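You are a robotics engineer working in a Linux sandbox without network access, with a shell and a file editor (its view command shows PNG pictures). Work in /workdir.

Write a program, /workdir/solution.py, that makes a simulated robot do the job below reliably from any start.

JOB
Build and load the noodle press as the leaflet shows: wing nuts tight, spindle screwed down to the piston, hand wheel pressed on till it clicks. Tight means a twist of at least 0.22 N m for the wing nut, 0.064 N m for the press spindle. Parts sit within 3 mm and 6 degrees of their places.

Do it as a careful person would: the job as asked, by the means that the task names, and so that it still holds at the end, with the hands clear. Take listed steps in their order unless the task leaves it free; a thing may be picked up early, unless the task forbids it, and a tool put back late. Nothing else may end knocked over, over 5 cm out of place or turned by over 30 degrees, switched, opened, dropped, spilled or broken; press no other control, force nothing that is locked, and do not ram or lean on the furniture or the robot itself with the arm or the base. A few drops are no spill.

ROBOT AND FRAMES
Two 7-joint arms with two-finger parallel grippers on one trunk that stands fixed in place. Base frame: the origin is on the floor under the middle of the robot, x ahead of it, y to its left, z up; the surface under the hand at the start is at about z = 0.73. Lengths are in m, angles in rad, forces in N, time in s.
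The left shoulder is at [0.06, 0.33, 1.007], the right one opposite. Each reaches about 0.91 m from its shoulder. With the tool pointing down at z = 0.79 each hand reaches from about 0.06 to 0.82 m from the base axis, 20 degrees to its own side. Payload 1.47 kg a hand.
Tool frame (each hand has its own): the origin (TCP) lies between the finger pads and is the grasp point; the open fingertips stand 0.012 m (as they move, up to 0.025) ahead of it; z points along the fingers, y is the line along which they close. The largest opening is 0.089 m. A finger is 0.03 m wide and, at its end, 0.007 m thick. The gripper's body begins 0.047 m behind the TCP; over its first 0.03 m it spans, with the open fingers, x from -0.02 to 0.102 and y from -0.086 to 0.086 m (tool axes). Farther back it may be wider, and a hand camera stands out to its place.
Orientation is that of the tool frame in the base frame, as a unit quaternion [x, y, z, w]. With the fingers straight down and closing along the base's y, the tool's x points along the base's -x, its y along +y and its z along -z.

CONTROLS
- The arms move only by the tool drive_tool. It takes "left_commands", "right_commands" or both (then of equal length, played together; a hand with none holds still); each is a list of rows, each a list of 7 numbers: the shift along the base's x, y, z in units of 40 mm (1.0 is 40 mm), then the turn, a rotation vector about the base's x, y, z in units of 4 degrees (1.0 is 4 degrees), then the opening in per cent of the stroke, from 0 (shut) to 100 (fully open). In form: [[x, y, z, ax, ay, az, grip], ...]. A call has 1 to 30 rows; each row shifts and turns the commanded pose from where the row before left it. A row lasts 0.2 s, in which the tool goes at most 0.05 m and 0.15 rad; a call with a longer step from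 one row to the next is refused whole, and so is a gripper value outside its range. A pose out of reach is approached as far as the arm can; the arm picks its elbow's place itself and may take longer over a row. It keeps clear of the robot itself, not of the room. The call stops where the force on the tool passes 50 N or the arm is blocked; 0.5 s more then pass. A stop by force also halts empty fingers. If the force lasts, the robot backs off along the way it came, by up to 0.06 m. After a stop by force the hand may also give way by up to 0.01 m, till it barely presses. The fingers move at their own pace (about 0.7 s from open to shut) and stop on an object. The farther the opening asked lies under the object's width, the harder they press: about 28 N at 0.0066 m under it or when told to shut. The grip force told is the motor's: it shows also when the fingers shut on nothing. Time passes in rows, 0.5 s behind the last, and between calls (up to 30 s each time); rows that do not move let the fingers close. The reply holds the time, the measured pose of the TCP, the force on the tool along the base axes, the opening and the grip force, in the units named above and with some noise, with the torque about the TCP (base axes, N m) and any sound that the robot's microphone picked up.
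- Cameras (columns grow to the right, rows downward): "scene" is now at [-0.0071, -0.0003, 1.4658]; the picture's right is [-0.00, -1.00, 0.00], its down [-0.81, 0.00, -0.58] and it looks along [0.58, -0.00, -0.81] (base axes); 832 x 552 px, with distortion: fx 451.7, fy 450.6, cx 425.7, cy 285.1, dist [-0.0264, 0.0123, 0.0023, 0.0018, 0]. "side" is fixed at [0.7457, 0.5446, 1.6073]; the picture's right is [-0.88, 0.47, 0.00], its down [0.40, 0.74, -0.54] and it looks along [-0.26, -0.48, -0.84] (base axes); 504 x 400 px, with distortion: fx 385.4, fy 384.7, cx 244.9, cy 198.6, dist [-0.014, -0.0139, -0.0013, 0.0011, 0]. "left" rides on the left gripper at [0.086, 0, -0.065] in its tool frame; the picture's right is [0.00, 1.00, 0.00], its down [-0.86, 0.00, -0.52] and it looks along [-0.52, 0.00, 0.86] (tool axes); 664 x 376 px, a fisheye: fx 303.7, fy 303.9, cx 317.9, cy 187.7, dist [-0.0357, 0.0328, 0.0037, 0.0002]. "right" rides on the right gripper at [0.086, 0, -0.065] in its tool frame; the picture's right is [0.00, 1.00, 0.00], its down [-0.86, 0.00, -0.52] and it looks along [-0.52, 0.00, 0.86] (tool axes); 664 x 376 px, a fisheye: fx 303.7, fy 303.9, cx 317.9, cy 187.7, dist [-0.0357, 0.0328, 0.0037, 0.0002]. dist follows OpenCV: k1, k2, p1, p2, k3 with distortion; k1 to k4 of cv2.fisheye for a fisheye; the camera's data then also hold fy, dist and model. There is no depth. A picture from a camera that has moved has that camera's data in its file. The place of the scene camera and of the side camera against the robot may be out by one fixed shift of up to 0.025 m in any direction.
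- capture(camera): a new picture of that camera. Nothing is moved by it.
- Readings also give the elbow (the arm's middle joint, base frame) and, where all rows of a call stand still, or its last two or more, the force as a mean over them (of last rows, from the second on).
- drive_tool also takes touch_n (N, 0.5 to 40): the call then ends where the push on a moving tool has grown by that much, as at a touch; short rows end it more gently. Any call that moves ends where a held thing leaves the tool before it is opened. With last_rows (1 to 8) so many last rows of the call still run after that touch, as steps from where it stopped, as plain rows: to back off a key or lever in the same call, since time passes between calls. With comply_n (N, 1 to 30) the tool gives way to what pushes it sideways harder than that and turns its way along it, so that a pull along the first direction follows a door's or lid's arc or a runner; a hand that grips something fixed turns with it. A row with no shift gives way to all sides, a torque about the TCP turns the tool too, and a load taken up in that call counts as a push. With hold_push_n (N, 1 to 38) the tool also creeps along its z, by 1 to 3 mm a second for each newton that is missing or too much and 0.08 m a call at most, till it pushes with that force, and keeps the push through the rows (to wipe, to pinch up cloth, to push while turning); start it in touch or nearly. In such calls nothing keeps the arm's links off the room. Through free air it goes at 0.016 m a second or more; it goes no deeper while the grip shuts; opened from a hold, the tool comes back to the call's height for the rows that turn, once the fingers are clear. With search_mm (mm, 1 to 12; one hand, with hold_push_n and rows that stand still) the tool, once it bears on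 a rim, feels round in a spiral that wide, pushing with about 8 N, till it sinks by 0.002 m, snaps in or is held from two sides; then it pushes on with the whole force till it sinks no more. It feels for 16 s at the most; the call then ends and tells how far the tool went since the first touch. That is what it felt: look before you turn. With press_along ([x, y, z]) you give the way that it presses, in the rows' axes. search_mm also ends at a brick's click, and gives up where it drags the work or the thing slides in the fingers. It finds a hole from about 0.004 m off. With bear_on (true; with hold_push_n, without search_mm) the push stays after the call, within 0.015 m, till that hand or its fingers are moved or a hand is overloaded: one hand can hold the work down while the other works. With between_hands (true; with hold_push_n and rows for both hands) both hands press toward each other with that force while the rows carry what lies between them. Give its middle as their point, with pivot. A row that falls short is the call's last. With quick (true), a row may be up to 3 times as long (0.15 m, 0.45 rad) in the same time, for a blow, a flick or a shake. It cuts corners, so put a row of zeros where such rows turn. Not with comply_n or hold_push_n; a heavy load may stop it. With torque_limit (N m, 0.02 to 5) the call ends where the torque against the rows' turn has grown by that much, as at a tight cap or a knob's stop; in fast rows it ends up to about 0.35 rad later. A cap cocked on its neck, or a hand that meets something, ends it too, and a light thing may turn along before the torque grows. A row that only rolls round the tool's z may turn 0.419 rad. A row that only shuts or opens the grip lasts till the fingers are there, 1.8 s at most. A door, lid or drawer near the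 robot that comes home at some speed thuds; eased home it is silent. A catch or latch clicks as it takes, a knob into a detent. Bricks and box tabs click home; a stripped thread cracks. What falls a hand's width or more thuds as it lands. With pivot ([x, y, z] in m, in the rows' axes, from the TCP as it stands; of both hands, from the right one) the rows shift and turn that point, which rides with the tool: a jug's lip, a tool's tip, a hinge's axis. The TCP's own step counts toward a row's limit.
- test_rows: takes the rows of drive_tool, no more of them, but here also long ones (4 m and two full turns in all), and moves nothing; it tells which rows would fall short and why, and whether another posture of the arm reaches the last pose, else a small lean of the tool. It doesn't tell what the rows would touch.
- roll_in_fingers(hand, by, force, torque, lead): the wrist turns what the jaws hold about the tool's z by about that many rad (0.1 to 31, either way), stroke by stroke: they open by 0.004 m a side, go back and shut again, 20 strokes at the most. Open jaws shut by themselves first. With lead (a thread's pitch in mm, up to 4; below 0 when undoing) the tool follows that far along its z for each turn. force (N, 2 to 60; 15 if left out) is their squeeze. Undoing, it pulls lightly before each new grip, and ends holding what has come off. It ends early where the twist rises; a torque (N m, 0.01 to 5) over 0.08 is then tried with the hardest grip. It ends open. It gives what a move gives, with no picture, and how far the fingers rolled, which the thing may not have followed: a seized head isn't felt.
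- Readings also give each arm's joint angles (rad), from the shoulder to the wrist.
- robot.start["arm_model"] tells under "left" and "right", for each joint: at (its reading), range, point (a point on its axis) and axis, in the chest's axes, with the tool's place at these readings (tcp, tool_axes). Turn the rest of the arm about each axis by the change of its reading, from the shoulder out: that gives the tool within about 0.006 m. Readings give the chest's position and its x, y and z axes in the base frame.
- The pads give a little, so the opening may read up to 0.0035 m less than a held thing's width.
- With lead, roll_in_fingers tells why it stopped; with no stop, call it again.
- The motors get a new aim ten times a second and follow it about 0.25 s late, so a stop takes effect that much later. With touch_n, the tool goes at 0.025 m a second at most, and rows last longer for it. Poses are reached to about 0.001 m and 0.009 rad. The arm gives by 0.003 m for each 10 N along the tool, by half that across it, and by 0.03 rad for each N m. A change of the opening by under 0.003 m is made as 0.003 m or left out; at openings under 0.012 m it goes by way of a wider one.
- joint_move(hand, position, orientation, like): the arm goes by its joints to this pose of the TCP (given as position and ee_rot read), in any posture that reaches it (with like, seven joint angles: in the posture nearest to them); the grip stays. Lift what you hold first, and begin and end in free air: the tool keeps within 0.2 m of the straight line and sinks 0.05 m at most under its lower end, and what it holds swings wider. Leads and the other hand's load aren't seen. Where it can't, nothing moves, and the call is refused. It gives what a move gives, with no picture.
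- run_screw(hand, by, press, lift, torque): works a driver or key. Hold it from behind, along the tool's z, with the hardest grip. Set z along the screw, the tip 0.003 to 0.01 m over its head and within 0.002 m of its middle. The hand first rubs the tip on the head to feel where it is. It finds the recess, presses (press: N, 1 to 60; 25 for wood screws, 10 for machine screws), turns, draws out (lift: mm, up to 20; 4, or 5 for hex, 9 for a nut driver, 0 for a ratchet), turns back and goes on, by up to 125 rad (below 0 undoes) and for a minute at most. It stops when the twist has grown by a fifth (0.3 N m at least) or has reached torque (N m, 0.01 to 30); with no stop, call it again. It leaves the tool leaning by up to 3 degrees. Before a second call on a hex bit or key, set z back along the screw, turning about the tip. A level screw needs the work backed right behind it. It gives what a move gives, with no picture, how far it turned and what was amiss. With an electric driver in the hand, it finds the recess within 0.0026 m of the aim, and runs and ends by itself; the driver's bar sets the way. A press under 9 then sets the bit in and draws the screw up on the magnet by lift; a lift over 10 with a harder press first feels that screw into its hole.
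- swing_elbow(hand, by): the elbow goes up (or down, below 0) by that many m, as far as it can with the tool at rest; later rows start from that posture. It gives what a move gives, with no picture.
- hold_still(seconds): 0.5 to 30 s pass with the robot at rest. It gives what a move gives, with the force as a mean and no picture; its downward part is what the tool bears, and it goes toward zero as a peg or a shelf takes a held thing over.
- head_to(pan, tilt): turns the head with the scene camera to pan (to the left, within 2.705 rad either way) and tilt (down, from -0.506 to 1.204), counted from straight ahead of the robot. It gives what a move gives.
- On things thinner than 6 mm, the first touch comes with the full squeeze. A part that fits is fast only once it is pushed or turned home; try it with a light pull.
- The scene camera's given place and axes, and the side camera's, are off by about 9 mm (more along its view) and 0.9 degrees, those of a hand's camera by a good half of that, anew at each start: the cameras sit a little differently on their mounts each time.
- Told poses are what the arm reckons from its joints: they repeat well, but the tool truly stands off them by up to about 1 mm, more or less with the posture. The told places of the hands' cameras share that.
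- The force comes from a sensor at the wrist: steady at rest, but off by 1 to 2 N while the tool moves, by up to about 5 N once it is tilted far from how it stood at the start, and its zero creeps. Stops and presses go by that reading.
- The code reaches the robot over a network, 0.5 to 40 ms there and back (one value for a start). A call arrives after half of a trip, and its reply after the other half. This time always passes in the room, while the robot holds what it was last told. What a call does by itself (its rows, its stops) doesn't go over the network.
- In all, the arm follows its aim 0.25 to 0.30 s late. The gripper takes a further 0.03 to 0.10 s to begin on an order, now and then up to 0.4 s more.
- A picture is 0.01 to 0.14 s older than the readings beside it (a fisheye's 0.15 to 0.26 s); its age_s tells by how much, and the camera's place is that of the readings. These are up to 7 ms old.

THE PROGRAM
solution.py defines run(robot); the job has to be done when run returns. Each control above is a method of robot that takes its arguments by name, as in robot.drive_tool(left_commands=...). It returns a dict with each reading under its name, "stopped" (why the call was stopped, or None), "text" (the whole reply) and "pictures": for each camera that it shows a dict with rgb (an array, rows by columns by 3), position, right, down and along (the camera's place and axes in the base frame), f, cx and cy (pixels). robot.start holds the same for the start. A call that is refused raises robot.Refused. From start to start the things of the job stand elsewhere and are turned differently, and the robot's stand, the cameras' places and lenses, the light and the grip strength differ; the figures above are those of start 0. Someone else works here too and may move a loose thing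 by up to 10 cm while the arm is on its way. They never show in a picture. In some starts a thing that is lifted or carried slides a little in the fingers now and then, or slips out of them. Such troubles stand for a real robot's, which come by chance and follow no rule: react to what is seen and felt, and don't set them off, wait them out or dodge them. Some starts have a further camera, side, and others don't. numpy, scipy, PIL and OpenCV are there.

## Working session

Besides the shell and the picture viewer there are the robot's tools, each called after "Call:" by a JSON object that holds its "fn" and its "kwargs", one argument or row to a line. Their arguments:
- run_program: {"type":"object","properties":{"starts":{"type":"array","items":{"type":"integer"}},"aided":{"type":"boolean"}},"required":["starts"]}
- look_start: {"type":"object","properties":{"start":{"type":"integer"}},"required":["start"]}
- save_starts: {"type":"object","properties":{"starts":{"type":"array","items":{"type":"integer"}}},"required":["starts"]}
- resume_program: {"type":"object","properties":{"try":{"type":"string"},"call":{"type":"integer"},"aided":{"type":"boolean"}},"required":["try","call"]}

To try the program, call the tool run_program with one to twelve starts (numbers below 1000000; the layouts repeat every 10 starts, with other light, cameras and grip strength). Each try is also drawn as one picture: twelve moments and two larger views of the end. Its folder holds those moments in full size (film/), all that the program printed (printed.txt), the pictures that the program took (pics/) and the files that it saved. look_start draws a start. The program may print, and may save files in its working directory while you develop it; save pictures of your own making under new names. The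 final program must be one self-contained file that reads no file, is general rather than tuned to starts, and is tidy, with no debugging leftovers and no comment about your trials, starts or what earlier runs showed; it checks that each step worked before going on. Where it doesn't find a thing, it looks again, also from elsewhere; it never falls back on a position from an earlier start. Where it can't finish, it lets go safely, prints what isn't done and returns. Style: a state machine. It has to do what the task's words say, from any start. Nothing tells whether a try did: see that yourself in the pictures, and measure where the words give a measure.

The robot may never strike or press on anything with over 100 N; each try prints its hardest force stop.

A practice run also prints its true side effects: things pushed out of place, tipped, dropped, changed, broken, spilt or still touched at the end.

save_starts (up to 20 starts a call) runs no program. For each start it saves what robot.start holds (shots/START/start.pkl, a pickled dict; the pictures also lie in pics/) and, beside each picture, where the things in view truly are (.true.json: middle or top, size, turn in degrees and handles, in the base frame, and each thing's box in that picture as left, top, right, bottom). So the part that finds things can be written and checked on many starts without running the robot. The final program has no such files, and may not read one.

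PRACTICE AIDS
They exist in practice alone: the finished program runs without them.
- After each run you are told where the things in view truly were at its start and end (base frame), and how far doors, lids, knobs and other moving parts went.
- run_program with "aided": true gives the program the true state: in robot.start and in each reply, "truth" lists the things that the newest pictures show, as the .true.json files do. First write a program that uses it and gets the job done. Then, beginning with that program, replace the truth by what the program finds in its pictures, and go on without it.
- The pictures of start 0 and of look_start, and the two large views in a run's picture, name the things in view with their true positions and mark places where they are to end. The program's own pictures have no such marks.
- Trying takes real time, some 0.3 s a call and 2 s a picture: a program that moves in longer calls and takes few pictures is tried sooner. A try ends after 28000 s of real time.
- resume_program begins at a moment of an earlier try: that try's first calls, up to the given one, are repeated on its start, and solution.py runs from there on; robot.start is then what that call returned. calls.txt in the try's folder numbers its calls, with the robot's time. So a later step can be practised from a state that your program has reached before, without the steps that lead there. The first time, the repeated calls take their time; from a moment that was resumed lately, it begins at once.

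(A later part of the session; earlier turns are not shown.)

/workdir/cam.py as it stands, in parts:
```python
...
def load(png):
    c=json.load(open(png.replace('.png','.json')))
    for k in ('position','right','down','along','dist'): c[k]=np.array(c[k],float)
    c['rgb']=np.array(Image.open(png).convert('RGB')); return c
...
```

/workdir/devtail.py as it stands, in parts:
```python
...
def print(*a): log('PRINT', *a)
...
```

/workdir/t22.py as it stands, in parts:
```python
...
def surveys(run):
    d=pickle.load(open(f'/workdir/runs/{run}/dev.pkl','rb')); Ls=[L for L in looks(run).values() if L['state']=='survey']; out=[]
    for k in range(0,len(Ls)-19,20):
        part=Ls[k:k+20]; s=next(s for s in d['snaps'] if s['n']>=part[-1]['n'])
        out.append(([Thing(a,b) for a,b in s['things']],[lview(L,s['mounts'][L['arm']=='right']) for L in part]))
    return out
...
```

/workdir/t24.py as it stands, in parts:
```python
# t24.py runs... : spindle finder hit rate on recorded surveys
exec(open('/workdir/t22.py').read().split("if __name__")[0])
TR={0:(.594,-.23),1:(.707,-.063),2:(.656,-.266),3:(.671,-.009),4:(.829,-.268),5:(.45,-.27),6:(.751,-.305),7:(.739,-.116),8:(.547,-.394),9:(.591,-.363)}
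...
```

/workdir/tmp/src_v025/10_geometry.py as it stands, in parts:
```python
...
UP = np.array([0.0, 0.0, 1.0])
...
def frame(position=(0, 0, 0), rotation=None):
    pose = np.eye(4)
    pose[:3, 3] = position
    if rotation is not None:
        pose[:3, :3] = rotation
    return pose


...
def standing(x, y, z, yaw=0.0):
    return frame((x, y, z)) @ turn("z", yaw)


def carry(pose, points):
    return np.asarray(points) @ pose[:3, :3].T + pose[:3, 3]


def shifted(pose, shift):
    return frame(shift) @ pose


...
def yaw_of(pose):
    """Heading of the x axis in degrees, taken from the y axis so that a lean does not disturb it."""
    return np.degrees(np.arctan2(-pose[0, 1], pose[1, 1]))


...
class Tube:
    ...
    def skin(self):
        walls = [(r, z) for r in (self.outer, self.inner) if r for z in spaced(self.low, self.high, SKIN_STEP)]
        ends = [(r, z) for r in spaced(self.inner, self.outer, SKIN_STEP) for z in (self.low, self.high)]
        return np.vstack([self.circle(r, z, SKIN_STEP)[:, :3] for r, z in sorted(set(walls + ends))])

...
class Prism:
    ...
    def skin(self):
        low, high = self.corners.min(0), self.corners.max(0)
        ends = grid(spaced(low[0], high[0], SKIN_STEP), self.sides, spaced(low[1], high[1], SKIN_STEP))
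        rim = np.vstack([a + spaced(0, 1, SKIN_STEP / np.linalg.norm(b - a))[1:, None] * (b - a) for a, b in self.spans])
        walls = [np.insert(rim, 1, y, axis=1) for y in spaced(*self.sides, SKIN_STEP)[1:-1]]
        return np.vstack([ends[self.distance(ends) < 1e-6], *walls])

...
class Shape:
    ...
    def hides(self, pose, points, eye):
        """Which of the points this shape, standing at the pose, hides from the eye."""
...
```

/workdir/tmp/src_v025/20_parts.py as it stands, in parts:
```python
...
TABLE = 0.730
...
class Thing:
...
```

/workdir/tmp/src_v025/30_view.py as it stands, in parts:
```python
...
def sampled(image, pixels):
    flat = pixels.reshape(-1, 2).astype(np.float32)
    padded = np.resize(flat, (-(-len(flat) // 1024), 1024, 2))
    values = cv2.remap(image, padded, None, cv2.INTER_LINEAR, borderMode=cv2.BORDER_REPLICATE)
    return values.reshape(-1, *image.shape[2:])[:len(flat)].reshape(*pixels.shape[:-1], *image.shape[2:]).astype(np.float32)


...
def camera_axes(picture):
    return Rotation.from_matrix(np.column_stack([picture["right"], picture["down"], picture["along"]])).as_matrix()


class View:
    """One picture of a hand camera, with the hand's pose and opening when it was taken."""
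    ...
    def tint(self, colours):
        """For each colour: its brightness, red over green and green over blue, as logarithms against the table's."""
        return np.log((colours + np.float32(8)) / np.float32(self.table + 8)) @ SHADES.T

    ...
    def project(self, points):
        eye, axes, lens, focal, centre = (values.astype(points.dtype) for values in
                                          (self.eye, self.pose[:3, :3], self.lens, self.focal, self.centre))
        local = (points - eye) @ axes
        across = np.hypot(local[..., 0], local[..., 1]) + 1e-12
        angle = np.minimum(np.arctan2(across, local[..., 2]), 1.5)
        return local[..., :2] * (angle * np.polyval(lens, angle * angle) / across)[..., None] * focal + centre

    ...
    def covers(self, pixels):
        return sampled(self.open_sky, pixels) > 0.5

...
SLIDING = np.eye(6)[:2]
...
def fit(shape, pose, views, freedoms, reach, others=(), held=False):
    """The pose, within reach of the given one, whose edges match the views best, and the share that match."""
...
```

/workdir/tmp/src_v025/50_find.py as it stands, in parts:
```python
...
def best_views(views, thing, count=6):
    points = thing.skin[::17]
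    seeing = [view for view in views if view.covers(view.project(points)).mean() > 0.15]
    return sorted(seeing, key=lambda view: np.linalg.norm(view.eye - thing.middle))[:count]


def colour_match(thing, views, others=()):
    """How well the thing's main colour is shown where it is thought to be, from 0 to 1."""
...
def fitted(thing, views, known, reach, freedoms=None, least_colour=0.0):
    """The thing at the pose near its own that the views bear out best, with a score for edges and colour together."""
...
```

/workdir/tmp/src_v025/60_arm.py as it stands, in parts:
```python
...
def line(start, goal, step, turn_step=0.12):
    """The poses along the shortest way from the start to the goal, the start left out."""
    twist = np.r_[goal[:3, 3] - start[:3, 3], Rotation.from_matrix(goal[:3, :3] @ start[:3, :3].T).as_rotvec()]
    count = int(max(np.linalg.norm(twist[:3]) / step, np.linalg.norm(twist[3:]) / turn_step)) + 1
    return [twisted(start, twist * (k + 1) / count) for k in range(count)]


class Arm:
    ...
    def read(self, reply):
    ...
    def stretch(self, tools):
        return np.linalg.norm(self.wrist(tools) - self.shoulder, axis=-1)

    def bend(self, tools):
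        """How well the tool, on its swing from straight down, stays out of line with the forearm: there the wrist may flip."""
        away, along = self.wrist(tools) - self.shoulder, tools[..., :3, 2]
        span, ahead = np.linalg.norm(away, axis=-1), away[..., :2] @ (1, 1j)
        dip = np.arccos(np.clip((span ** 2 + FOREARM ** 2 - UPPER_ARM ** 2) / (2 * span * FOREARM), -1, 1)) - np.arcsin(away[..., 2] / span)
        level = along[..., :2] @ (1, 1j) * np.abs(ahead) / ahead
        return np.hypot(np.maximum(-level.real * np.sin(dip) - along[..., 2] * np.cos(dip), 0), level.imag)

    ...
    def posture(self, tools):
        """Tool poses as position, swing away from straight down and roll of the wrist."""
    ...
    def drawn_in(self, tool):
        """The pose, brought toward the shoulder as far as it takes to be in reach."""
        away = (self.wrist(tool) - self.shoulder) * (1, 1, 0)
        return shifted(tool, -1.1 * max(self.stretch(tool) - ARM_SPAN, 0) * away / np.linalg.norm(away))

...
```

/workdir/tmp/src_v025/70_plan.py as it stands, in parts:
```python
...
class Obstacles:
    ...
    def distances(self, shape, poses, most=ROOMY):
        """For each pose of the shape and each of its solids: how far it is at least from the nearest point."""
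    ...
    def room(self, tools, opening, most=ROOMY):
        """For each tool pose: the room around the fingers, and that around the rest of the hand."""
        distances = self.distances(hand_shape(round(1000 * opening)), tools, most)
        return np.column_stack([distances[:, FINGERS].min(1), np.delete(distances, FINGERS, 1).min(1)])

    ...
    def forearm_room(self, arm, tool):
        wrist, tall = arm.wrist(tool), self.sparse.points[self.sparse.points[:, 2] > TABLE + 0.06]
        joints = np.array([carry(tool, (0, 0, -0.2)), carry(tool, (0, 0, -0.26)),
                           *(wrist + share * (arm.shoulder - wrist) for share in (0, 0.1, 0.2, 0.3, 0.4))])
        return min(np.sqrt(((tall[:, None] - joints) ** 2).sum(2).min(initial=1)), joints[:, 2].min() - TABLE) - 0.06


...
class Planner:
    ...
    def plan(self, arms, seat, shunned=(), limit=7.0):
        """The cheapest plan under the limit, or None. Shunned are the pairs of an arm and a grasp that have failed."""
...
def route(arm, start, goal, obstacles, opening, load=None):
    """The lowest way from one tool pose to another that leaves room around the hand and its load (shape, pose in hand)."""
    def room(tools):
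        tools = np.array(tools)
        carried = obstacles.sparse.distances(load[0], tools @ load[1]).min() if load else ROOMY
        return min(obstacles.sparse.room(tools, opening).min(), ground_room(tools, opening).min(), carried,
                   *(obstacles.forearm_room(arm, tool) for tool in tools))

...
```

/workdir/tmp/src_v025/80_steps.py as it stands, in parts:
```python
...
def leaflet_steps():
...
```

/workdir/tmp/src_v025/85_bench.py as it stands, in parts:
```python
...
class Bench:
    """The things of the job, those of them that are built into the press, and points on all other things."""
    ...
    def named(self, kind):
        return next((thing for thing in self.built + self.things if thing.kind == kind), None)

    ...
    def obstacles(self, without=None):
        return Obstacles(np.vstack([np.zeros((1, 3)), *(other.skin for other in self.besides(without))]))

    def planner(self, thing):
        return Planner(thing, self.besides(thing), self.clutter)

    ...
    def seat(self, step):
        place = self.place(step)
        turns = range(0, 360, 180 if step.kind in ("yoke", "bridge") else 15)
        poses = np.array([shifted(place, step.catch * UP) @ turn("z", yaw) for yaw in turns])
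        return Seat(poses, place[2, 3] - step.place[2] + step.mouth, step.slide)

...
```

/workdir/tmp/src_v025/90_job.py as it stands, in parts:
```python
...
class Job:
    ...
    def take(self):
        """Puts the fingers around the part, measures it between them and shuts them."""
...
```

View /workdir/tmp/a.png

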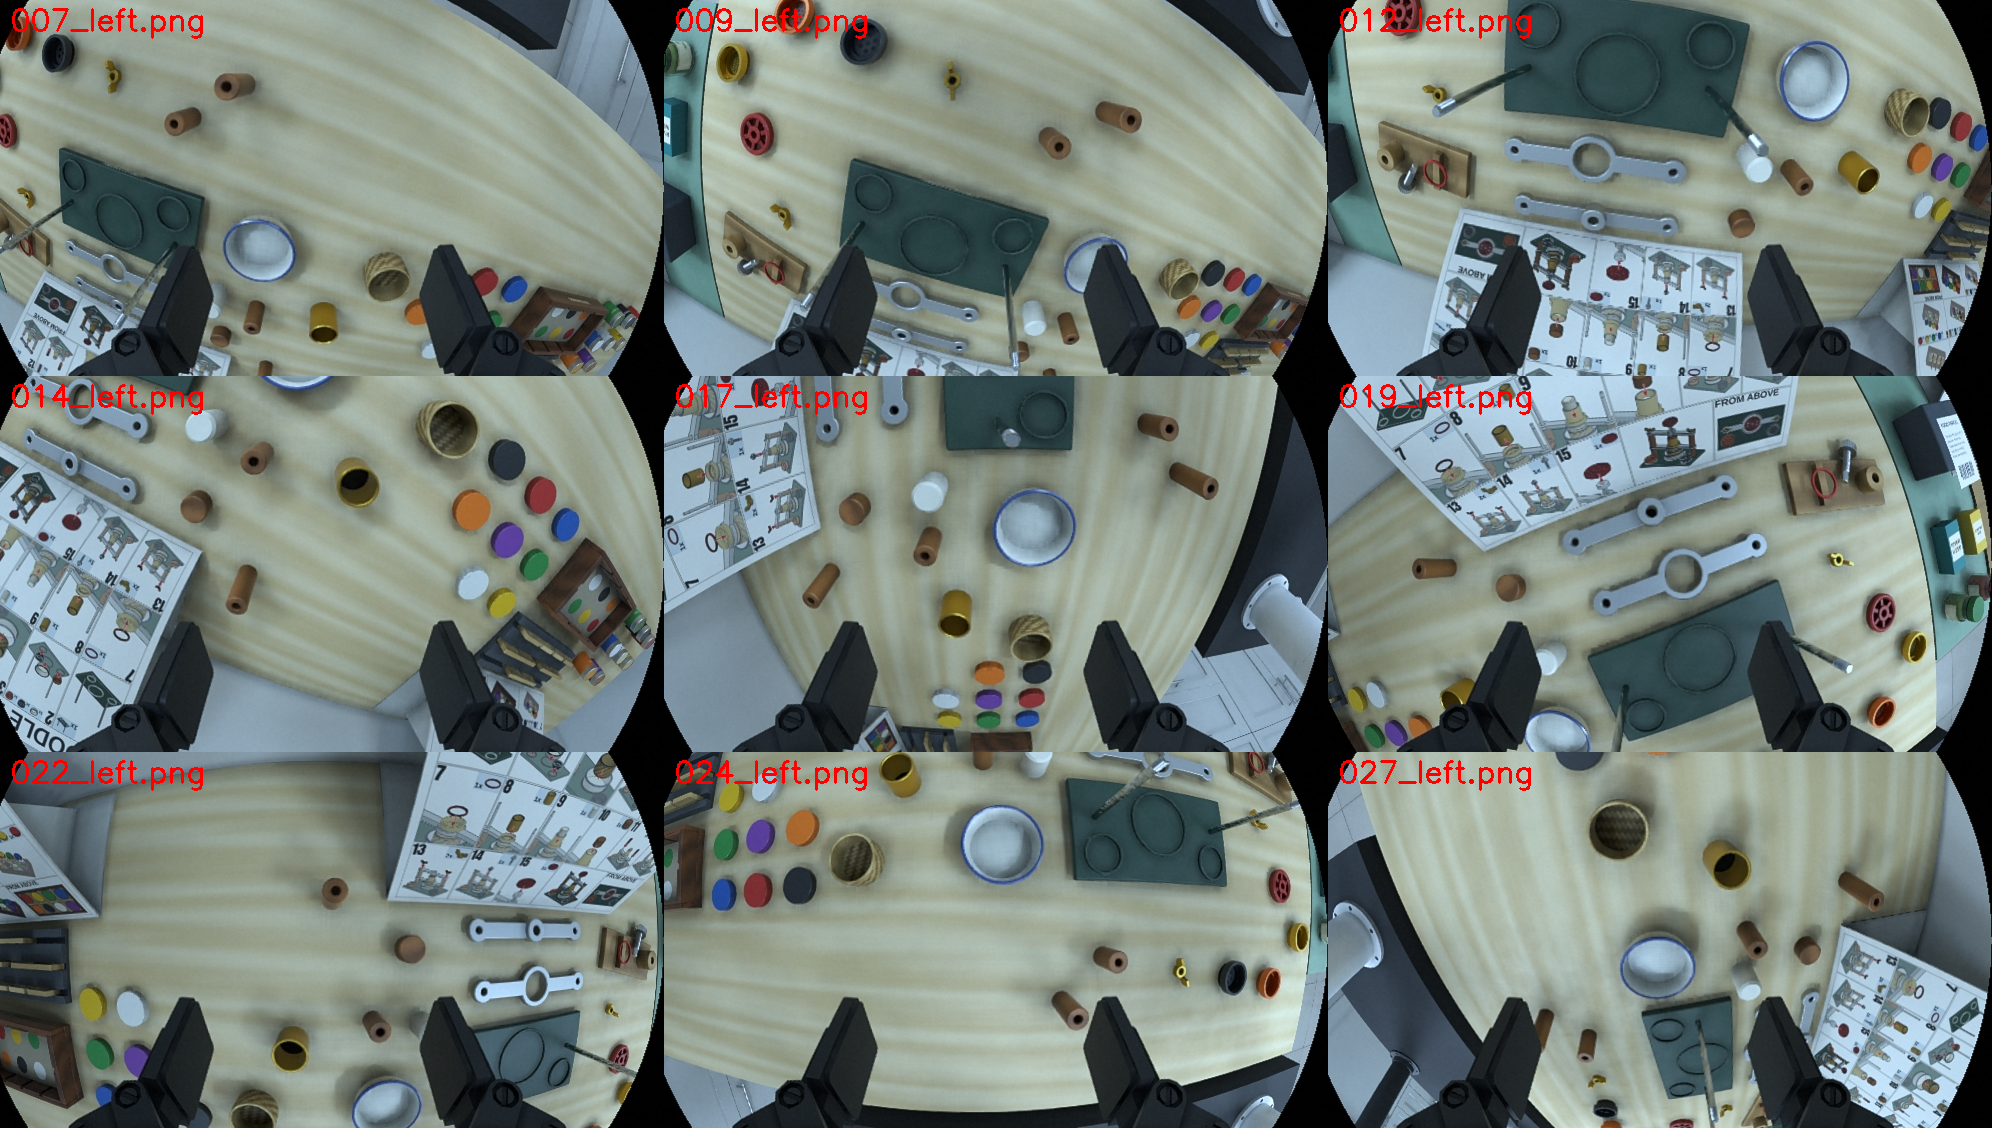

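Call:
{"fn": "run_program", "kwargs": {
  "starts": [54,56]
}}

```text
start 54: the program ran to its end; ended at 361 s after 153 calls; force stops 0; side effects: none; picture: runs/026_start54/film.png
truly, at the start (base frame, m): noodle press base middle [0.463, -0.094, 0.818], turned 178.0 degrees; noodle bowl middle [0.393, 0.25, 0.744], turned 4.0 degrees; bamboo sieve middle [0.59, 0.108, 0.749], turned 97.0 degrees; short pillar middle [0.516, 0.051, 0.755], turned -52.0 degrees; long pillar middle [0.574, 0.331, 0.765], turned -109.0 degrees; short pillar middle [0.723, 0.434, 0.755], turned 152.0 degrees; long pillar middle [0.601, 0.197, 0.765], turned 33.0 degrees; ring yoke middle [0.684, -0.071, 0.736], turned -89.0 degrees; press bridge middle [0.768, -0.02, 0.74], turned -90.0 degrees; brass die middle [0.525, -0.265, 0.742], turned 3.0 degrees; copper die middle [0.384, -0.306, 0.742], turned 78.0 degrees; black die middle [0.466, -0.387, 0.742], turned -120.0 degrees; red seal middle [0.721, -0.245, 0.756], turned -90.0 degrees; brass barrel middle [0.374, 0.104, 0.755], turned -31.0 degrees; rice dough middle [0.83, 0.276, 0.754], turned -128.0 degrees; wooden piston middle [0.626, 0.339, 0.742], turned -13.0 degrees
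truly, at the end (base frame, m): noodle press base middle [0.463, -0.094, 0.818], turned 178.0 degrees; noodle bowl middle [0.464, -0.107, 0.758], turned 62.0 degrees; bamboo sieve middle [0.463, -0.107, 0.767], turned 95.0 degrees; short pillar middle [0.557, -0.11, 0.769], turned -71.0 degrees; long pillar middle [0.574, 0.331, 0.765], turned -109.0 degrees; short pillar middle [0.723, 0.434, 0.755], turned 152.0 degrees; long pillar middle [0.601, 0.197, 0.765], turned 33.0 degrees; ring yoke middle [0.684, -0.071, 0.736], turned -89.0 degrees; press bridge middle [0.768, -0.02, 0.74], turned -90.0 degrees; brass die middle [0.525, -0.265, 0.742], turned 3.0 degrees; copper die middle [0.553, -0.064, 0.756], turned -58.0 degrees; black die middle [0.376, -0.059, 0.756], turned 103.0 degrees; red seal middle [0.721, -0.245, 0.756], turned -90.0 degrees; brass barrel middle [0.374, 0.104, 0.755], turned -31.0 degrees; rice dough middle [0.83, 0.276, 0.754], turned -128.0 degrees; wooden piston middle [0.626, 0.339, 0.742], turned -13.0 degrees
done 4 t 360.9 cpu 56 MB 259

start 56: the program ran to its end; ended at 388 s after 160 calls; force stops 0; side effects: none; picture: runs/026_start56/film.png
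truly, at the start (base frame, m): noodle press base middle [0.574, -0.014, 0.818], turned -89.0 degrees; noodle bowl middle [0.543, 0.194, 0.744], turned -99.0 degrees; bamboo sieve middle [0.533, 0.363, 0.749], turned 121.0 degrees; short pillar middle [0.415, 0.07, 0.755], turned -9.0 degrees; long pillar middle [0.805, 0.262, 0.765], turned -155.0 degrees; short pillar middle [0.659, 0.214, 0.755], turned 32.0 degrees; long pillar middle [0.361, 0.121, 0.765], turned 123.0 degrees; ring yoke middle [0.689, -0.029, 0.736], turned -90.0 degrees; press bridge middle [0.768, -0.02, 0.74], turned -90.0 degrees; brass die middle [0.437, -0.353, 0.742], turned 84.0 degrees; copper die middle [0.36, -0.264, 0.742], turned 33.0 degrees; black die middle [0.377, -0.159, 0.742], turned 123.0 degrees; red seal middle [0.732, -0.243, 0.756], turned -101.0 degrees; brass barrel middle [0.634, 0.31, 0.755], turned -114.0 degrees; rice dough middle [0.652, 0.152, 0.754], turned -96.0 degrees; wooden piston middle [0.746, 0.172, 0.742], turned -6.0 degrees
truly, at the end (base frame, m): noodle press base middle [0.574, -0.014, 0.818], turned -89.0 degrees; noodle bowl middle [0.588, -0.015, 0.758], turned -8.0 degrees; bamboo sieve middle [0.533, 0.363, 0.749], turned 121.0 degrees; short pillar middle [0.415, 0.07, 0.755], turned -9.0 degrees; long pillar middle [0.805, 0.262, 0.765], turned -155.0 degrees; short pillar middle [0.659, 0.214, 0.755], turned 32.0 degrees; long pillar middle [0.361, 0.121, 0.765], turned 123.0 degrees; ring yoke middle [0.689, -0.029, 0.736], turned -90.0 degrees; press bridge middle [0.768, -0.02, 0.74], turned -90.0 degrees; brass die middle [0.437, -0.353, 0.742], turned 84.0 degrees; copper die middle [0.54, 0.073, 0.756], turned 79.0 degrees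; black die middle [0.544, -0.103, 0.756], turned -146.0 degrees; red seal middle [0.732, -0.243, 0.756], turned -101.0 degrees; brass barrel middle [0.634, 0.31, 0.755], turned -114.0 degrees; rice dough middle [0.652, 0.152, 0.754], turned -96.0 degrees; wooden piston middle [0.746, 0.172, 0.742], turned -6.0 degrees
done 3 t 387.8 cpu 90 MB 263
```

```bash
cd /workdir && cat vis.py; cat t22.py; grep -a -A3 "^choose\|^take\|^approach" runs/026_start54/log.txt | grep -a "PLAN\|TROUBLE\|PRINT" ; grep -a PRINT runs/026_start5[46]/log.txt
```

```text
import glob,pickle,json,time,sys
from PIL import Image
exec(''.join(open(f).read() for f in sorted(glob.glob('/workdir/src/*.py'))))
def mkview(c,mount=np.eye(4)):
    h=c['cam']; r=c['read']
    return View(c,frame(r[h+'_position'],Rotation.from_quat(r[h+'_ee_rot']).as_matrix()),r[h+'_width'],mount)
def crop(view,shape,pose,size=330,others=(),held=False,minhalf=0,more=()):
    px=view.project(carry(pose,shape.skin)); c=(px.min(0)+px.max(0))/2; half=max(minhalf,(px.max(0)-px.min(0)).max()/2*1.2+4)
    s=size/2/half; M=np.array([[-s,0,size/2+s*c[0]],[0,-s,size/2+s*c[1]]])
    im=cv2.warpAffine((255*(view.rgb/255)**0.75).astype(np.uint8),M,(size,size),flags=cv2.INTER_CUBIC)
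    for (sh,po,he),col in zip([(shape,pose,held)]+list(more),[(0,255,255),(255,0,255),(0,255,0)]*9):
        e=Edges(view,sh,po,others,0,he)
        for p in e.pixels@M[:,:2].T+M[:,2]: cv2.circle(im,(int(p[0]*16),int(p[1]*16)),14,col,-1,cv2.LINE_AA,4)
    return im
def sheet(ims,n,f='/workdir/tmp/a.png'):
    ims=list(ims)
    while len(ims)%n: ims.append(ims[0]*0)
    Image.fromarray(np.vstack([np.hstack(ims[k:k+n]) for k in range(0,len(ims),n)])).save(f)
def label(im,t):
    cv2.putText(im,t,(3,14),cv2.FONT_HERSHEY_SIMPLEX,0.45,(255,255,255),3); cv2.putText(im,t,(3,14),cv2.FONT_HERSHEY_SIMPLEX,0.45,(200,0,0),1); return im
TN={'noodle press base':'base','noodle bowl':'bowl','bamboo sieve':'sieve','ring yoke':'yoke','press bridge':'bridge','red seal':'seal','brass barrel':'barrel','rice dough':'dough','wooden piston':'piston'}
def truth(i):
    T={}
    for f in glob.glob(f'/workdir/shots/{i}/pics/*.true.json'):
        for t in json.load(open(f))['things']: T[(t['name'],tuple(t['centre']))]=t
    return [(TN.get(t['name'],t['name']),standing(*t['centre'][:2],t['foot_top_z'][0],t['yaw'])) for t in T.values()]
def survey(i):
    M=pickle.load(open('/workdir/tmp/mounts.pkl','rb'))
    return [mkview(c,M[i,c['cam']]) for c in pickle.load(open(f'/workdir/runs/005_start{i}/pics.pkl','rb'))[1:]]
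def looks(run):
    d=pickle.load(open(f'/workdir/runs/{run}/dev.pkl','rb')); out={}
    fs=[f for f in sorted(glob.glob(f'/workdir/runs/{run}/pics/*.json'),key=lambda f:int(f.split('/')[-1].split('_')[0])) if 'true' not in f and f.endswith(('left.json','right.json'))]
    fs=[f for f in fs if not f.split('/')[-1].startswith('000_')][-len(d['looks']):]
    for L,f in zip(d['looks'],fs): L['file']=f; L['pic']=json.load(open(f)); out[L['n']]=L
    return out
def lever(k,arm):
    r=pickle.load(open(f'/workdir/shots/{k}/start.pkl','rb')); p=r['pictures'][arm]
    return frame((np.array(p['position'])-r[arm+'_position'])@camera_axes(p))
def lview(L,mount=None):
    p=dict(L['pic']); p['rgb']=np.array(Image.open(L['file'][:-4]+'png').convert('RGB'))
    if mount is None:
        mount=L['mount']
        if np.linalg.norm(mount[:3,3])<0.05: mount=lever(0,L['arm'])@mount
    return View(p,L['tool'],L['opening'],mount)
def lthings(L): return [Thing(k,p) for k,p in L['things']]
def overlay(L,kinds=None,scale=1):
    v=lview(L); im=cv2.resize((255*(v.rgb/255)**0.8).astype(np.uint8),None,fx=scale,fy=scale,interpolation=cv2.INTER_CUBIC); T=lthings(L)
    items=[(t.shape,t.pose,False) for t in T if (kinds is None or t.kind in kinds) and t.kind!='leaflet']
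    if L['held'] is not None: items.append((SHAPES[L['kind']],L['tool']@L['held'],True))
    for sh,po,he in items:
        e=Edges(v,sh,po,[(s,p) for s,p,_ in items if p is not po],0,he)
        for p in (e.pixels+0.5)*scale-0.5: cv2.circle(im,(int(p[0]*16),int(p[1]*16)),10,(255,0,255) if he else (0,255,255),-1,cv2.LINE_AA,4)
    return label(np.ascontiguousarray(im[::-1,::-1]),f"#{L['n']} {L['state']} {L['kind']}")
def pre(k):
    d=pickle.load(open(f'/workdir/tmp/pre_{k}.pkl','rb'))
    Ls=[L for L in looks(f'011_start{k}').values() if L['state']=='survey'][:20]
    return [Thing(a,b) for a,b in d['things']],[lview(L,d['mounts'][L['arm']=='right']) for L in Ls]
exec(open('/workdir/vis.py').read())
np.set_printoptions(precision=3,suppress=True)
def surveys(run):
    d=pickle.load(open(f'/workdir/runs/{run}/dev.pkl','rb')); Ls=[L for L in looks(run).values() if L['state']=='survey']; out=[]
    for k in range(0,len(Ls)-19,20):
        part=Ls[k:k+20]; s=next(s for s in d['snaps'] if s['n']>=part[-1]['n'])
        out.append(([Thing(a,b) for a,b in s['things']],[lview(L,s['mounts'][L['arm']=='right']) for L in part]))
    return out
if __name__=='__main__':
    run=sys.argv[1]; S=surveys(run)
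    truthpos={0:(0.707,-0.063),1:(0.709,-0.098),2:(0.709,-0.098)}
    ims=[]
    for k,(T,V) in enumerate(S):
        K=[t for t in T if t.kind!='spindle']
        tg=Tinge(V,'chrome',K); sp=tg.spots(WORK_AREA,12)
        print(k,[s[:2].round(3).tolist() for s in sp])
        th=Thing('spindle',frame((*truthpos[k],0.70)))
        for v in best_views(V,th,6):
            im=crop(v,SHAPES['bowl'],frame((*truthpos[k],0.73)),size=220)
            ims.append(im)
    sheet(ims,6)
  PLAN bowl F left cost 0.9 (0.7 0.2 0.1) w 0.006 lean -0/-12 tip [ 0. 40. 16.] drop 0.0 | sw12 r-56 s0.345 b0.79 | sw12 r38 s0.454 b0.69 cpu 1.2
  PLAN copper die F right cost 1.3 (0.9 0.2 0.2) w 0.052 lean -7/-0 tip [ 0.  0. 13.] drop 0.0 | sw7 r92 s0.248 b0.58 | sw7 r-78 s0.477 b0.79 cpu 0.7
  PLAN black die F right cost 1.2 (0.9 0.1 0.3) w 0.052 lean -7/-0 tip [ 0.  0. 13.] drop 0.0 | sw7 r88 s0.332 b0.63 | sw7 r-107 s0.349 b0.72 cpu 0.6
  PLAN sieve F left cost 0.9 (0.4 0.0 0.5) w 0.059 lean -0/-0 tip [ 0.  0. 23.] drop 0.0 | sw0 r-22 s0.499 b0.83 | sw0 r0 s0.519 b0.87 cpu 1.9
  PLAN short pillar F right cost 1.5 (0.1 0.2 1.2) w 0.0246 lean -30/-0 tip [ 0.  0. 27.] drop 0.003 | sw30 r62 s0.446 b0.61 | sw30 r62 s0.394 b0.58 cpu 7.7
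runs/026_start56/log.txt:PRINT sieve: the part is not to be seen
```

```bash
cd /workdir && export OMP_NUM_THREADS=1 OPENBLAS_NUM_THREADS=1; cat > t25.py <<'EOF'
# t25.py runs : edge score, colour match and median tint of every thing in the first survey, at its true place
exec(open('/workdir/t22.py').read().split("if __name__")[0])
import collections
def tint_of(thing,views,others):
    shape, colour = thing.shape, thing.shape.solids[0].colour
    points = thing.skin[shape.colours == colour]; points = points[::1 + len(points) // 400]; shown = []
    for view in views:
        pixels = view.project(points); seen = view.covers(pixels)
        for blocker in (thing, *others): seen[seen] = ~blocker.shape.hides(blocker.pose, points[seen], view.eye)
        shown.extend(view.tint(sampled(view.smooth, pixels)[seen]))
    return np.median(shown,0)
out=[]
for run in sys.argv[1:]:
    T,V=surveys(run)[0]
    if run.endswith('56') and not any(t.kind=='sieve' for t in T): T.append(Thing('sieve',standing(.533,.363,.73)))
    for t in T:
        if t.kind=='leaflet': continue
        others=[o for o in T if o is not t and o.kind!='leaflet']; vs=best_views(V,t)
        pose,sc=fit(t.shape,t.pose,vs,SLIDING,0.003,[(o.shape,o.pose) for o in others]); m=replace(t,pose=pose)
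        ti=tint_of(m,vs,others); out.append((run,t.kind,sc,colour_match(m,vs,others),ti,np.median([v.table for v in vs],0)))
pickle.dump(out,open(f'tmp/tints_{sys.argv[1]}.pkl','wb'))
EOF
python3 t25.py 026_start56 026_start54 & python3 t25.py $(cd runs; ls -d 024_start4[0-9]); wait; python3 - <<'EOF'
import pickle,numpy as np,glob
np.set_printoptions(precision=2,suppress=True)
R=[r for f in glob.glob('/workdir/tmp/tints_*.pkl') for r in pickle.load(open(f,'rb'))]
for r in R:
    if r[1]=='sieve' or r[0]=='026_start56': print(r[0],r[1],round(r[2],2),round(r[3],2),r[4],r[5])
EOF
ls runs | awk -F_ '{print $1}' | uniq -c | tr '\n' ' '
```

```text
026_start56 base 0.54 0.79 [-0.66 -0.34 -0.18] [140.  134.  110.5]
026_start56 stand 0.54 0.85 [-0.43  0.12  0.13] [175.  158.5 129. ]
026_start56 yoke 0.55 0.87 [-0.04 -0.12 -0.23] [140.  134.  110.5]
026_start56 bridge 0.5 0.89 [-0.07 -0.12 -0.22] [140.  134.  110.5]
026_start56 bowl 0.62 0.34 [-0.01 -0.19 -0.38] [126.5  124.25 104.5 ]
026_start56 brass die 0.53 0.77 [-0.53  0.1   0.5 ] [181.  164.  133.5]
026_start56 copper die 0.54 0.74 [-0.66  0.42  0.16] [178.  161.5 130.5]
026_start56 black die 0.51 0.97 [-1.08 -0.11 -0.25] [178.  161.5 130.5]
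026_start56 wheel 0.54 0.91 [-0.72  0.67 -0.12] [186.5 169.5 137.5]
026_start56 seal 0.55 0.55 [-0.61  0.5   0.02] [169.  153.  123.5]
026_start56 barrel 0.56 0.48 [-0.35  0.08  0.4 ] [124.   122.25 101.25]
026_start56 long pillar 0.7 0.45 [-0.53  0.15  0.06] [128.   126.75 107.  ]
026_start56 long pillar 0.67 0.39 [-0.45  0.14  0.07] [126.5 126.  105. ]
026_start56 short pillar 0.67 0.47 [-0.51  0.15  0.07] [128.   126.75 107.  ]
026_start56 short pillar 0.69 0.19 [-0.43  0.12  0.03] [126.5 123.5 102. ]
026_start56 piston 0.66 0.38 [-0.37  0.15  0.06] [127. 126. 105.]
026_start56 dough 0.49 0.73 [ 0.22 -0.09 -0.17] [129.  131.5 110.5]
026_start56 wing nut 0.47 0.85 [-0.6   0.12  0.51] [176.  159.5 129.5]
026_start56 wing nut 0.47 0.68 [-0.56  0.1   0.44] [178.  161.5 130.5]
026_start56 spindle 0.41 0.51 [-0.43 -0.03 -0.11] [175.  158.5 129. ]
026_start56 sieve 0.58 0.12 [-0.4  -0.01  0.08] [122.5  122.   100.75]
026_start54 sieve 0.58 0.99 [-0.71  0.07  0.16] [155.  136.  105.5]
024_start40 sieve 0.55 0.99 [-0.69  0.07  0.15] [134.5 122.   96.5]
024_start41 sieve 0.56 0.98 [-0.76  0.09  0.15] [172.5 155.5 120.5]
024_start42 sieve 0.53 1.0 [-0.7   0.08  0.16] [162.5 142.  102. ]
024_start43 sieve 0.6 0.99 [-0.65  0.08  0.16] [159.5 147.5 114. ]
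024_start44 sieve 0.58 0.99 [-0.72  0.08  0.15] [176.5 147.  106.5]
024_start45 sieve 0.56 1.0 [-0.7   0.08  0.16] [150.5 123.5  89.5]
024_start46 sieve 0.51 0.99 [-0.67  0.07  0.16] [137. 131. 102.]
024_start47 sieve 0.56 0.98 [-0.74  0.08  0.18] [193.5 178.5 143.5]
024_start48 sieve 0.53 0.97 [-0.67  0.07  0.16] [147.  132.  104.5]
024_start49 sieve 0.53 0.99 [-0.64  0.08  0.17] [157.   140.   105.75]
      1 002       1 003      10 005       1 006       1 007       2 008       1 009      12 010      10 011       6 012      10 013      10 014       1 015      10 016       1 017       1 018      10 019       1 020      10 021       1 022       1 023      10 024      10 025       2 026 
```

Call:
{"fn": "save_starts", "kwargs": {
  "starts": [1000,1001,1002,1003,1004,1005,1006,1007,1008,1009,1010,1011,1012,1013,1014,1015,1016,1017,1018,1019]
}}

```text
shots/1000: start.pkl, pics/000_scene.true.json, pics/000_right.true.json, pics/000_left.true.json, pics/000_side.true.json
shots/1001: start.pkl, pics/000_scene.true.json, pics/000_right.true.json, pics/000_left.true.json, pics/000_side.true.json
shots/1002: start.pkl, pics/000_scene.true.json, pics/000_right.true.json, pics/000_left.true.json, pics/000_side.true.json
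shots/1003: start.pkl, pics/000_scene.true.json, pics/000_right.true.json, pics/000_left.true.json, pics/000_side.true.json
shots/1004: start.pkl, pics/000_scene.true.json, pics/000_right.true.json, pics/000_left.true.json, pics/000_side.true.json
shots/1005: start.pkl, pics/000_scene.true.json, pics/000_right.true.json, pics/000_left.true.json, pics/000_side.true.json
shots/1006: start.pkl, pics/000_scene.true.json, pics/000_right.true.json, pics/000_left.true.json, pics/000_side.true.json
shots/1007: start.pkl, pics/000_scene.true.json, pics/000_right.true.json, pics/000_left.true.json, pics/000_side.true.json
shots/1008: start.pkl, pics/000_scene.true.json, pics/000_right.true.json, pics/000_left.true.json, pics/000_side.true.json
shots/1009: start.pkl, pics/000_scene.true.json, pics/000_right.true.json, pics/000_left.true.json, pics/000_side.true.json
shots/1010: start.pkl, pics/000_scene.true.json, pics/000_right.true.json, pics/000_left.true.json, pics/000_side.true.json
shots/1011: start.pkl, pics/000_scene.true.json, pics/000_right.true.json, pics/000_left.true.json, pics/000_side.true.json
shots/1012: start.pkl, pics/000_scene.true.json, pics/000_right.true.json, pics/000_left.true.json, pics/000_side.true.json
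shots/1013: start.pkl, pics/000_scene.true.json, pics/000_right.true.json, pics/000_left.true.json, pics/000_side.true.json
shots/1014: start.pkl, pics/000_scene.true.json, pics/000_right.true.json, pics/000_left.true.json, pics/000_side.true.json
shots/1015: start.pkl, pics/000_scene.true.json, pics/000_right.true.json, pics/000_left.true.json, pics/000_side.true.json
shots/1016: start.pkl, pics/000_scene.true.json, pics/000_right.true.json, pics/000_left.true.json, pics/000_side.true.json
shots/1017: start.pkl, pics/000_scene.true.json, pics/000_right.true.json, pics/000_left.true.json, pics/000_side.true.json
shots/1018: start.pkl, pics/000_scene.true.json, pics/000_right.true.json, pics/000_left.true.json, pics/000_side.true.json
shots/1019: start.pkl, pics/000_scene.true.json, pics/000_right.true.json, pics/000_left.true.json, pics/000_side.true.json
```

```bash
cd /workdir && export OMP_NUM_THREADS=1 OPENBLAS_NUM_THREADS=1; cat > t26.py <<'EOF'
exec(open('/workdir/vis.py').read())
np.set_printoptions(precision=3,suppress=True,linewidth=200)
def fview(run,n,arm,opening,mount):
    f=f'/workdir/runs/{run}/pics/{n:03d}_{arm}'; p=json.load(open(f+'.json')); p['rgb']=np.array(Image.open(f+'.png').convert('RGB'))
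    cam=frame(p['position'],camera_axes(p)); d=np.array([-0.86,0,-0.52]); a=np.array([-0.52,0,0.86]); 
    r=pickle.load(open('/workdir/shots/0/start.pkl','rb')); q=r['pictures'][arm]
    t0=frame(r[arm+'_position'],Rotation.from_quat(r[arm+'_ee_rot']).as_matrix()); c0=frame(q['position'],camera_axes(q))
    tool=cam@np.linalg.inv(c0)@t0
    return View(p,tool,opening,mount)
if __name__=='__main__':
    d=pickle.load(open('runs/026_start54/dev.pkl','rb')); s=d['snaps'][2]; print(s['placed'],s['n'])
    B=Bench(); B.things=[Thing(k,p) for k,p in s['things']]; B.built=[B.things[i] for i in s['placed']]; B.clutter=s['clutter']
    V={n:fview('025_start54',n,'right',0.07,s['mounts'][1]) for n in (104,107,109,111,113,116,119,124,127,137)}
    for n,v in V.items(): print(n,v.tool[:3,3],v.tool[:3,2],v.tool[:3,0])
    base=B.named('base'); print('base',base.pose[:3,3],yaw_of(base.pose))
    for ns in ((104,107,109),(111,113,116),(119,),(124,),(127,)):
        f=fitted(base,[V[n] for n in ns],B.things,0.004); print(ns,f.score,f.pose[:3,3])
    die=B.named('copper die'); die.pose=frame((*carry(V[124].tool,(0,0,0.008))[:2],TABLE)); f=fitted(die,[V[124],V[119]],B.things,0.008); print('die',f.score,f.pose[:3,3]); die.pose=f.pose
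    class R: start=pickle.load(open('shots/0/start.pkl','rb'))
    arms=[Arm(R,'left',1),Arm(R,'right',-1)]
    step=leaflet_steps()[1]; plan=B.planner(die).plan(arms,B.seat(step)); arm=plan.arm
    T=plan.take.part@plan.grasp.pose; L=plan.leave.part@plan.grasp.pose
    print(arm.name,plan.cost,plan.take.cost,plan.leave.cost,'take',T[:3,3],T[:3,2],T[:3,0],'leave',L[:3,3],L[:3,2],L[:3,0])
    held=np.linalg.inv(plan.grasp.pose); start=shifted(T,0.035*UP); arm.aim=start; arm.joints=[0]*6+[arm.side*arm.posture(start)[6]]
    over=shifted(plan.leave.part,(plan.seat.mouth+0.03-plan.leave.part[2,3])*UP)@plan.grasp.pose
    aside=-0.03*over[:3,0]*(1,1,0)/np.linalg.norm(over[:2,0]); goal=arm.drawn_in(shifted(over,aside+0.015*UP))
    O=B.obstacles(die); poses=route(arm,start,goal,O,0.052,(die.shape,held))
    dense=[pose for a,b in zip([start,*poses],poses) for pose in line(a,b,0.045,0.14)]
    for k,p in enumerate(dense): print(k+1,p[:3,3],'roll %.0f str %.3f bend %.2f'%(np.degrees(arm.posture(p)[6]),arm.stretch(p),arm.bend(p)),O.room(p[None],0.052,0.1),O.distances(die.shape,p[None]@held,0.1).min().round(3),round(O.forearm_room(arm,p),3))
EOF
python3 t26.py
```

```text
[5] 70
104 [ 0.361 -0.348  0.975] [ 0.001 -0.005 -1.   ] [-0.508 -0.861  0.003]
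107 [ 0.4   -0.352  0.975] [-0.001 -0.003 -1.   ] [ 0.333 -0.943  0.003]
109 [ 0.428 -0.324  0.975] [-0.002  0.001 -1.   ] [ 0.933 -0.36  -0.002]
111 [ 0.425 -0.284  0.975] [-0.002  0.001 -1.   ] [ 0.874  0.487 -0.002]
113 [ 0.393 -0.261  0.976] [ 0.003 -0.001 -1.   ] [ 0.185  0.983 -0.001]
116 [ 0.354 -0.272  0.975] [-0.002  0.002 -1.   ] [-0.631  0.776  0.003]
119 [ 0.339 -0.385  0.83 ] [-0.067  0.25  -0.966] [ 0.256 -0.931 -0.259]
124 [ 0.334 -0.369  0.762] [-0.066  0.243 -0.968] [ 0.249 -0.935 -0.252]
127 [ 0.334 -0.368  0.762] [-0.066  0.249 -0.966] [ 0.251 -0.933 -0.258]
137 [0.333 0.218 0.791] [-0.225  0.135 -0.965] [ 0.836 -0.482 -0.262]
base [ 0.466 -0.095  0.73 ] 178.2456359620842
(104, 107, 109) 0.4597341930862615 [ 0.461 -0.095  0.73 ]
(111, 113, 116) 0.5039603136203233 [ 0.463 -0.098  0.73 ]
(119,) 0.4275194396432507 [ 0.462 -0.095  0.73 ]
(124,) 0.1353026818291739 [ 0.475 -0.101  0.73 ]
(127,) 0.06372403688479346 [ 0.463 -0.102  0.73 ]
die 0.3366498061678193 [ 0.334 -0.365  0.73 ]
right 1.59562714759623 0.3353992792839139 0.3809553864610491 take [ 0.336 -0.371  0.765] [-0.067  0.25  -0.966] [ 0.25  -0.933 -0.259] leave [ 0.55  -0.063  0.779] [ 0.22  -0.136 -0.966] [-0.821  0.508 -0.259]
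1 [ 0.336 -0.371  0.83 ] roll -56 str 0.246 bend 0.87 [[0.057 0.075]] 0.082 0.233
2 [ 0.336 -0.371  0.86 ] roll -56 str 0.256 bend 0.92 [[0.066 0.1  ]] 0.083 0.263
3 [ 0.336 -0.371  0.89 ] roll -56 str 0.269 bend 0.96 [[0.09 0.1 ]] 0.1 0.293
4 [ 0.336 -0.371  0.89 ] roll -56 str 0.269 bend 0.96 [[0.09 0.1 ]] 0.1 0.293
5 [ 0.343 -0.363  0.89 ] roll -51 str 0.270 bend 0.95 [[0.094 0.1  ]] 0.1 0.293
6 [ 0.349 -0.355  0.89 ] roll -46 str 0.271 bend 0.94 [[0.096 0.1  ]] 0.1 0.284
7 [ 0.356 -0.347  0.89 ] roll -41 str 0.272 bend 0.93 [[0.097 0.1  ]] 0.1 0.276
8 [ 0.363 -0.339  0.89 ] roll -36 str 0.274 bend 0.93 [[0.097 0.1  ]] 0.1 0.268
9 [ 0.369 -0.331  0.89 ] roll -32 str 0.276 bend 0.92 [[0.097 0.1  ]] 0.1 0.26
10 [ 0.376 -0.322  0.89 ] roll -27 str 0.278 bend 0.91 [[0.096 0.1  ]] 0.1 0.252
11 [ 0.383 -0.314  0.89 ] roll -22 str 0.281 bend 0.90 [[0.095 0.096]] 0.1 0.244
12 [ 0.389 -0.306  0.89 ] roll -17 str 0.284 bend 0.89 [[0.094 0.097]] 0.098 0.236
13 [ 0.396 -0.298  0.89 ] roll -13 str 0.288 bend 0.88 [[0.094 0.096]] 0.096 0.229
14 [ 0.403 -0.29   0.89 ] roll -8 str 0.292 bend 0.87 [[0.096 0.094]] 0.093 0.222
15 [ 0.409 -0.282  0.89 ] roll -3 str 0.296 bend 0.86 [[0.098 0.091]] 0.09 0.215
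16 [ 0.416 -0.274  0.89 ] roll 2 str 0.301 bend 0.86 [[0.099 0.088]] 0.087 0.208
17 [ 0.423 -0.266  0.89 ] roll 7 str 0.306 bend 0.85 [[0.1   0.085]] 0.084 0.202
18 [ 0.429 -0.257  0.89 ] roll 11 str 0.311 bend 0.84 [[0.1   0.081]] 0.081 0.196
19 [ 0.436 -0.249  0.89 ] roll 16 str 0.317 bend 0.83 [[0.1   0.077]] 0.078 0.191
20 [ 0.443 -0.241  0.89 ] roll 21 str 0.323 bend 0.83 [[0.1   0.074]] 0.081 0.185
21 [ 0.449 -0.233  0.89 ] roll 26 str 0.329 bend 0.82 [[0.099 0.07 ]] 0.083 0.18
22 [ 0.456 -0.225  0.89 ] roll 30 str 0.335 bend 0.82 [[0.097 0.066]] 0.081 0.176
23 [ 0.463 -0.217  0.89 ] roll 35 str 0.342 bend 0.81 [[0.095 0.063]] 0.081 0.172
24 [ 0.469 -0.209  0.89 ] roll 40 str 0.348 bend 0.81 [[0.092 0.057]] 0.08 0.168
25 [ 0.476 -0.201  0.89 ] roll 45 str 0.355 bend 0.81 [[0.09  0.045]] 0.073 0.165
26 [ 0.483 -0.192  0.89 ] roll 50 str 0.363 bend 0.81 [[0.08  0.043]] 0.065 0.163
27 [ 0.489 -0.184  0.89 ] roll 54 str 0.370 bend 0.81 [[0.068 0.05 ]] 0.057 0.159
28 [ 0.496 -0.176  0.89 ] roll 59 str 0.378 bend 0.81 [[0.055 0.054]] 0.049 0.153
29 [ 0.503 -0.168  0.89 ] roll 64 str 0.385 bend 0.81 [[0.041 0.041]] 0.041 0.148
30 [ 0.509 -0.16   0.89 ] roll 69 str 0.393 bend 0.81 [[0.027 0.028]] 0.033 0.143
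31 [ 0.516 -0.152  0.89 ] roll 74 str 0.401 bend 0.81 [[0.014 0.015]] 0.024 0.139
32 [ 0.523 -0.144  0.89 ] roll 78 str 0.410 bend 0.82 [[0.004 0.007]] 0.016 0.135
33 [ 0.529 -0.136  0.89 ] roll 83 str 0.418 bend 0.82 [[-0.005  0.006]] 0.007 0.132
34 [ 0.536 -0.127  0.89 ] roll 88 str 0.427 bend 0.82 [[-0.006  0.006]] -0.002 0.13
35 [ 0.543 -0.119  0.89 ] roll 93 str 0.435 bend 0.83 [[0.001 0.005]] -0.002 0.128
36 [ 0.549 -0.111  0.89 ] roll 97 str 0.444 bend 0.83 [[0.011 0.011]] -0.001 0.127
37 [ 0.556 -0.103  0.89 ] roll 102 str 0.453 bend 0.84 [[0.017 0.021]] -0.001 0.126
38 [ 0.563 -0.095  0.89 ] roll 107 str 0.462 bend 0.85 [[0.008 0.01 ]] -0.002 0.127
39 [ 0.569 -0.087  0.89 ] roll 112 str 0.471 bend 0.85 [[-0.003  0.004]] -0.002 0.128
40 [ 0.576 -0.079  0.89 ] roll 117 str 0.480 bend 0.86 [[-0.006  0.004]] 0.005 0.129
41 [ 0.576 -0.079  0.89 ] roll 117 str 0.480 bend 0.86 [[-0.006  0.004]] 0.005 0.129
42 [ 0.576 -0.079  0.869] roll 117 str 0.476 bend 0.84 [[-0.006 -0.008]] 0.005 0.11
43 [ 0.576 -0.079  0.849] roll 117 str 0.472 bend 0.81 [[-0.006 -0.008]] 0.005 0.091
44 [ 0.576 -0.079  0.828] roll 117 str 0.470 bend 0.78 [[-0.006 -0.009]] 0.005 0.073
```

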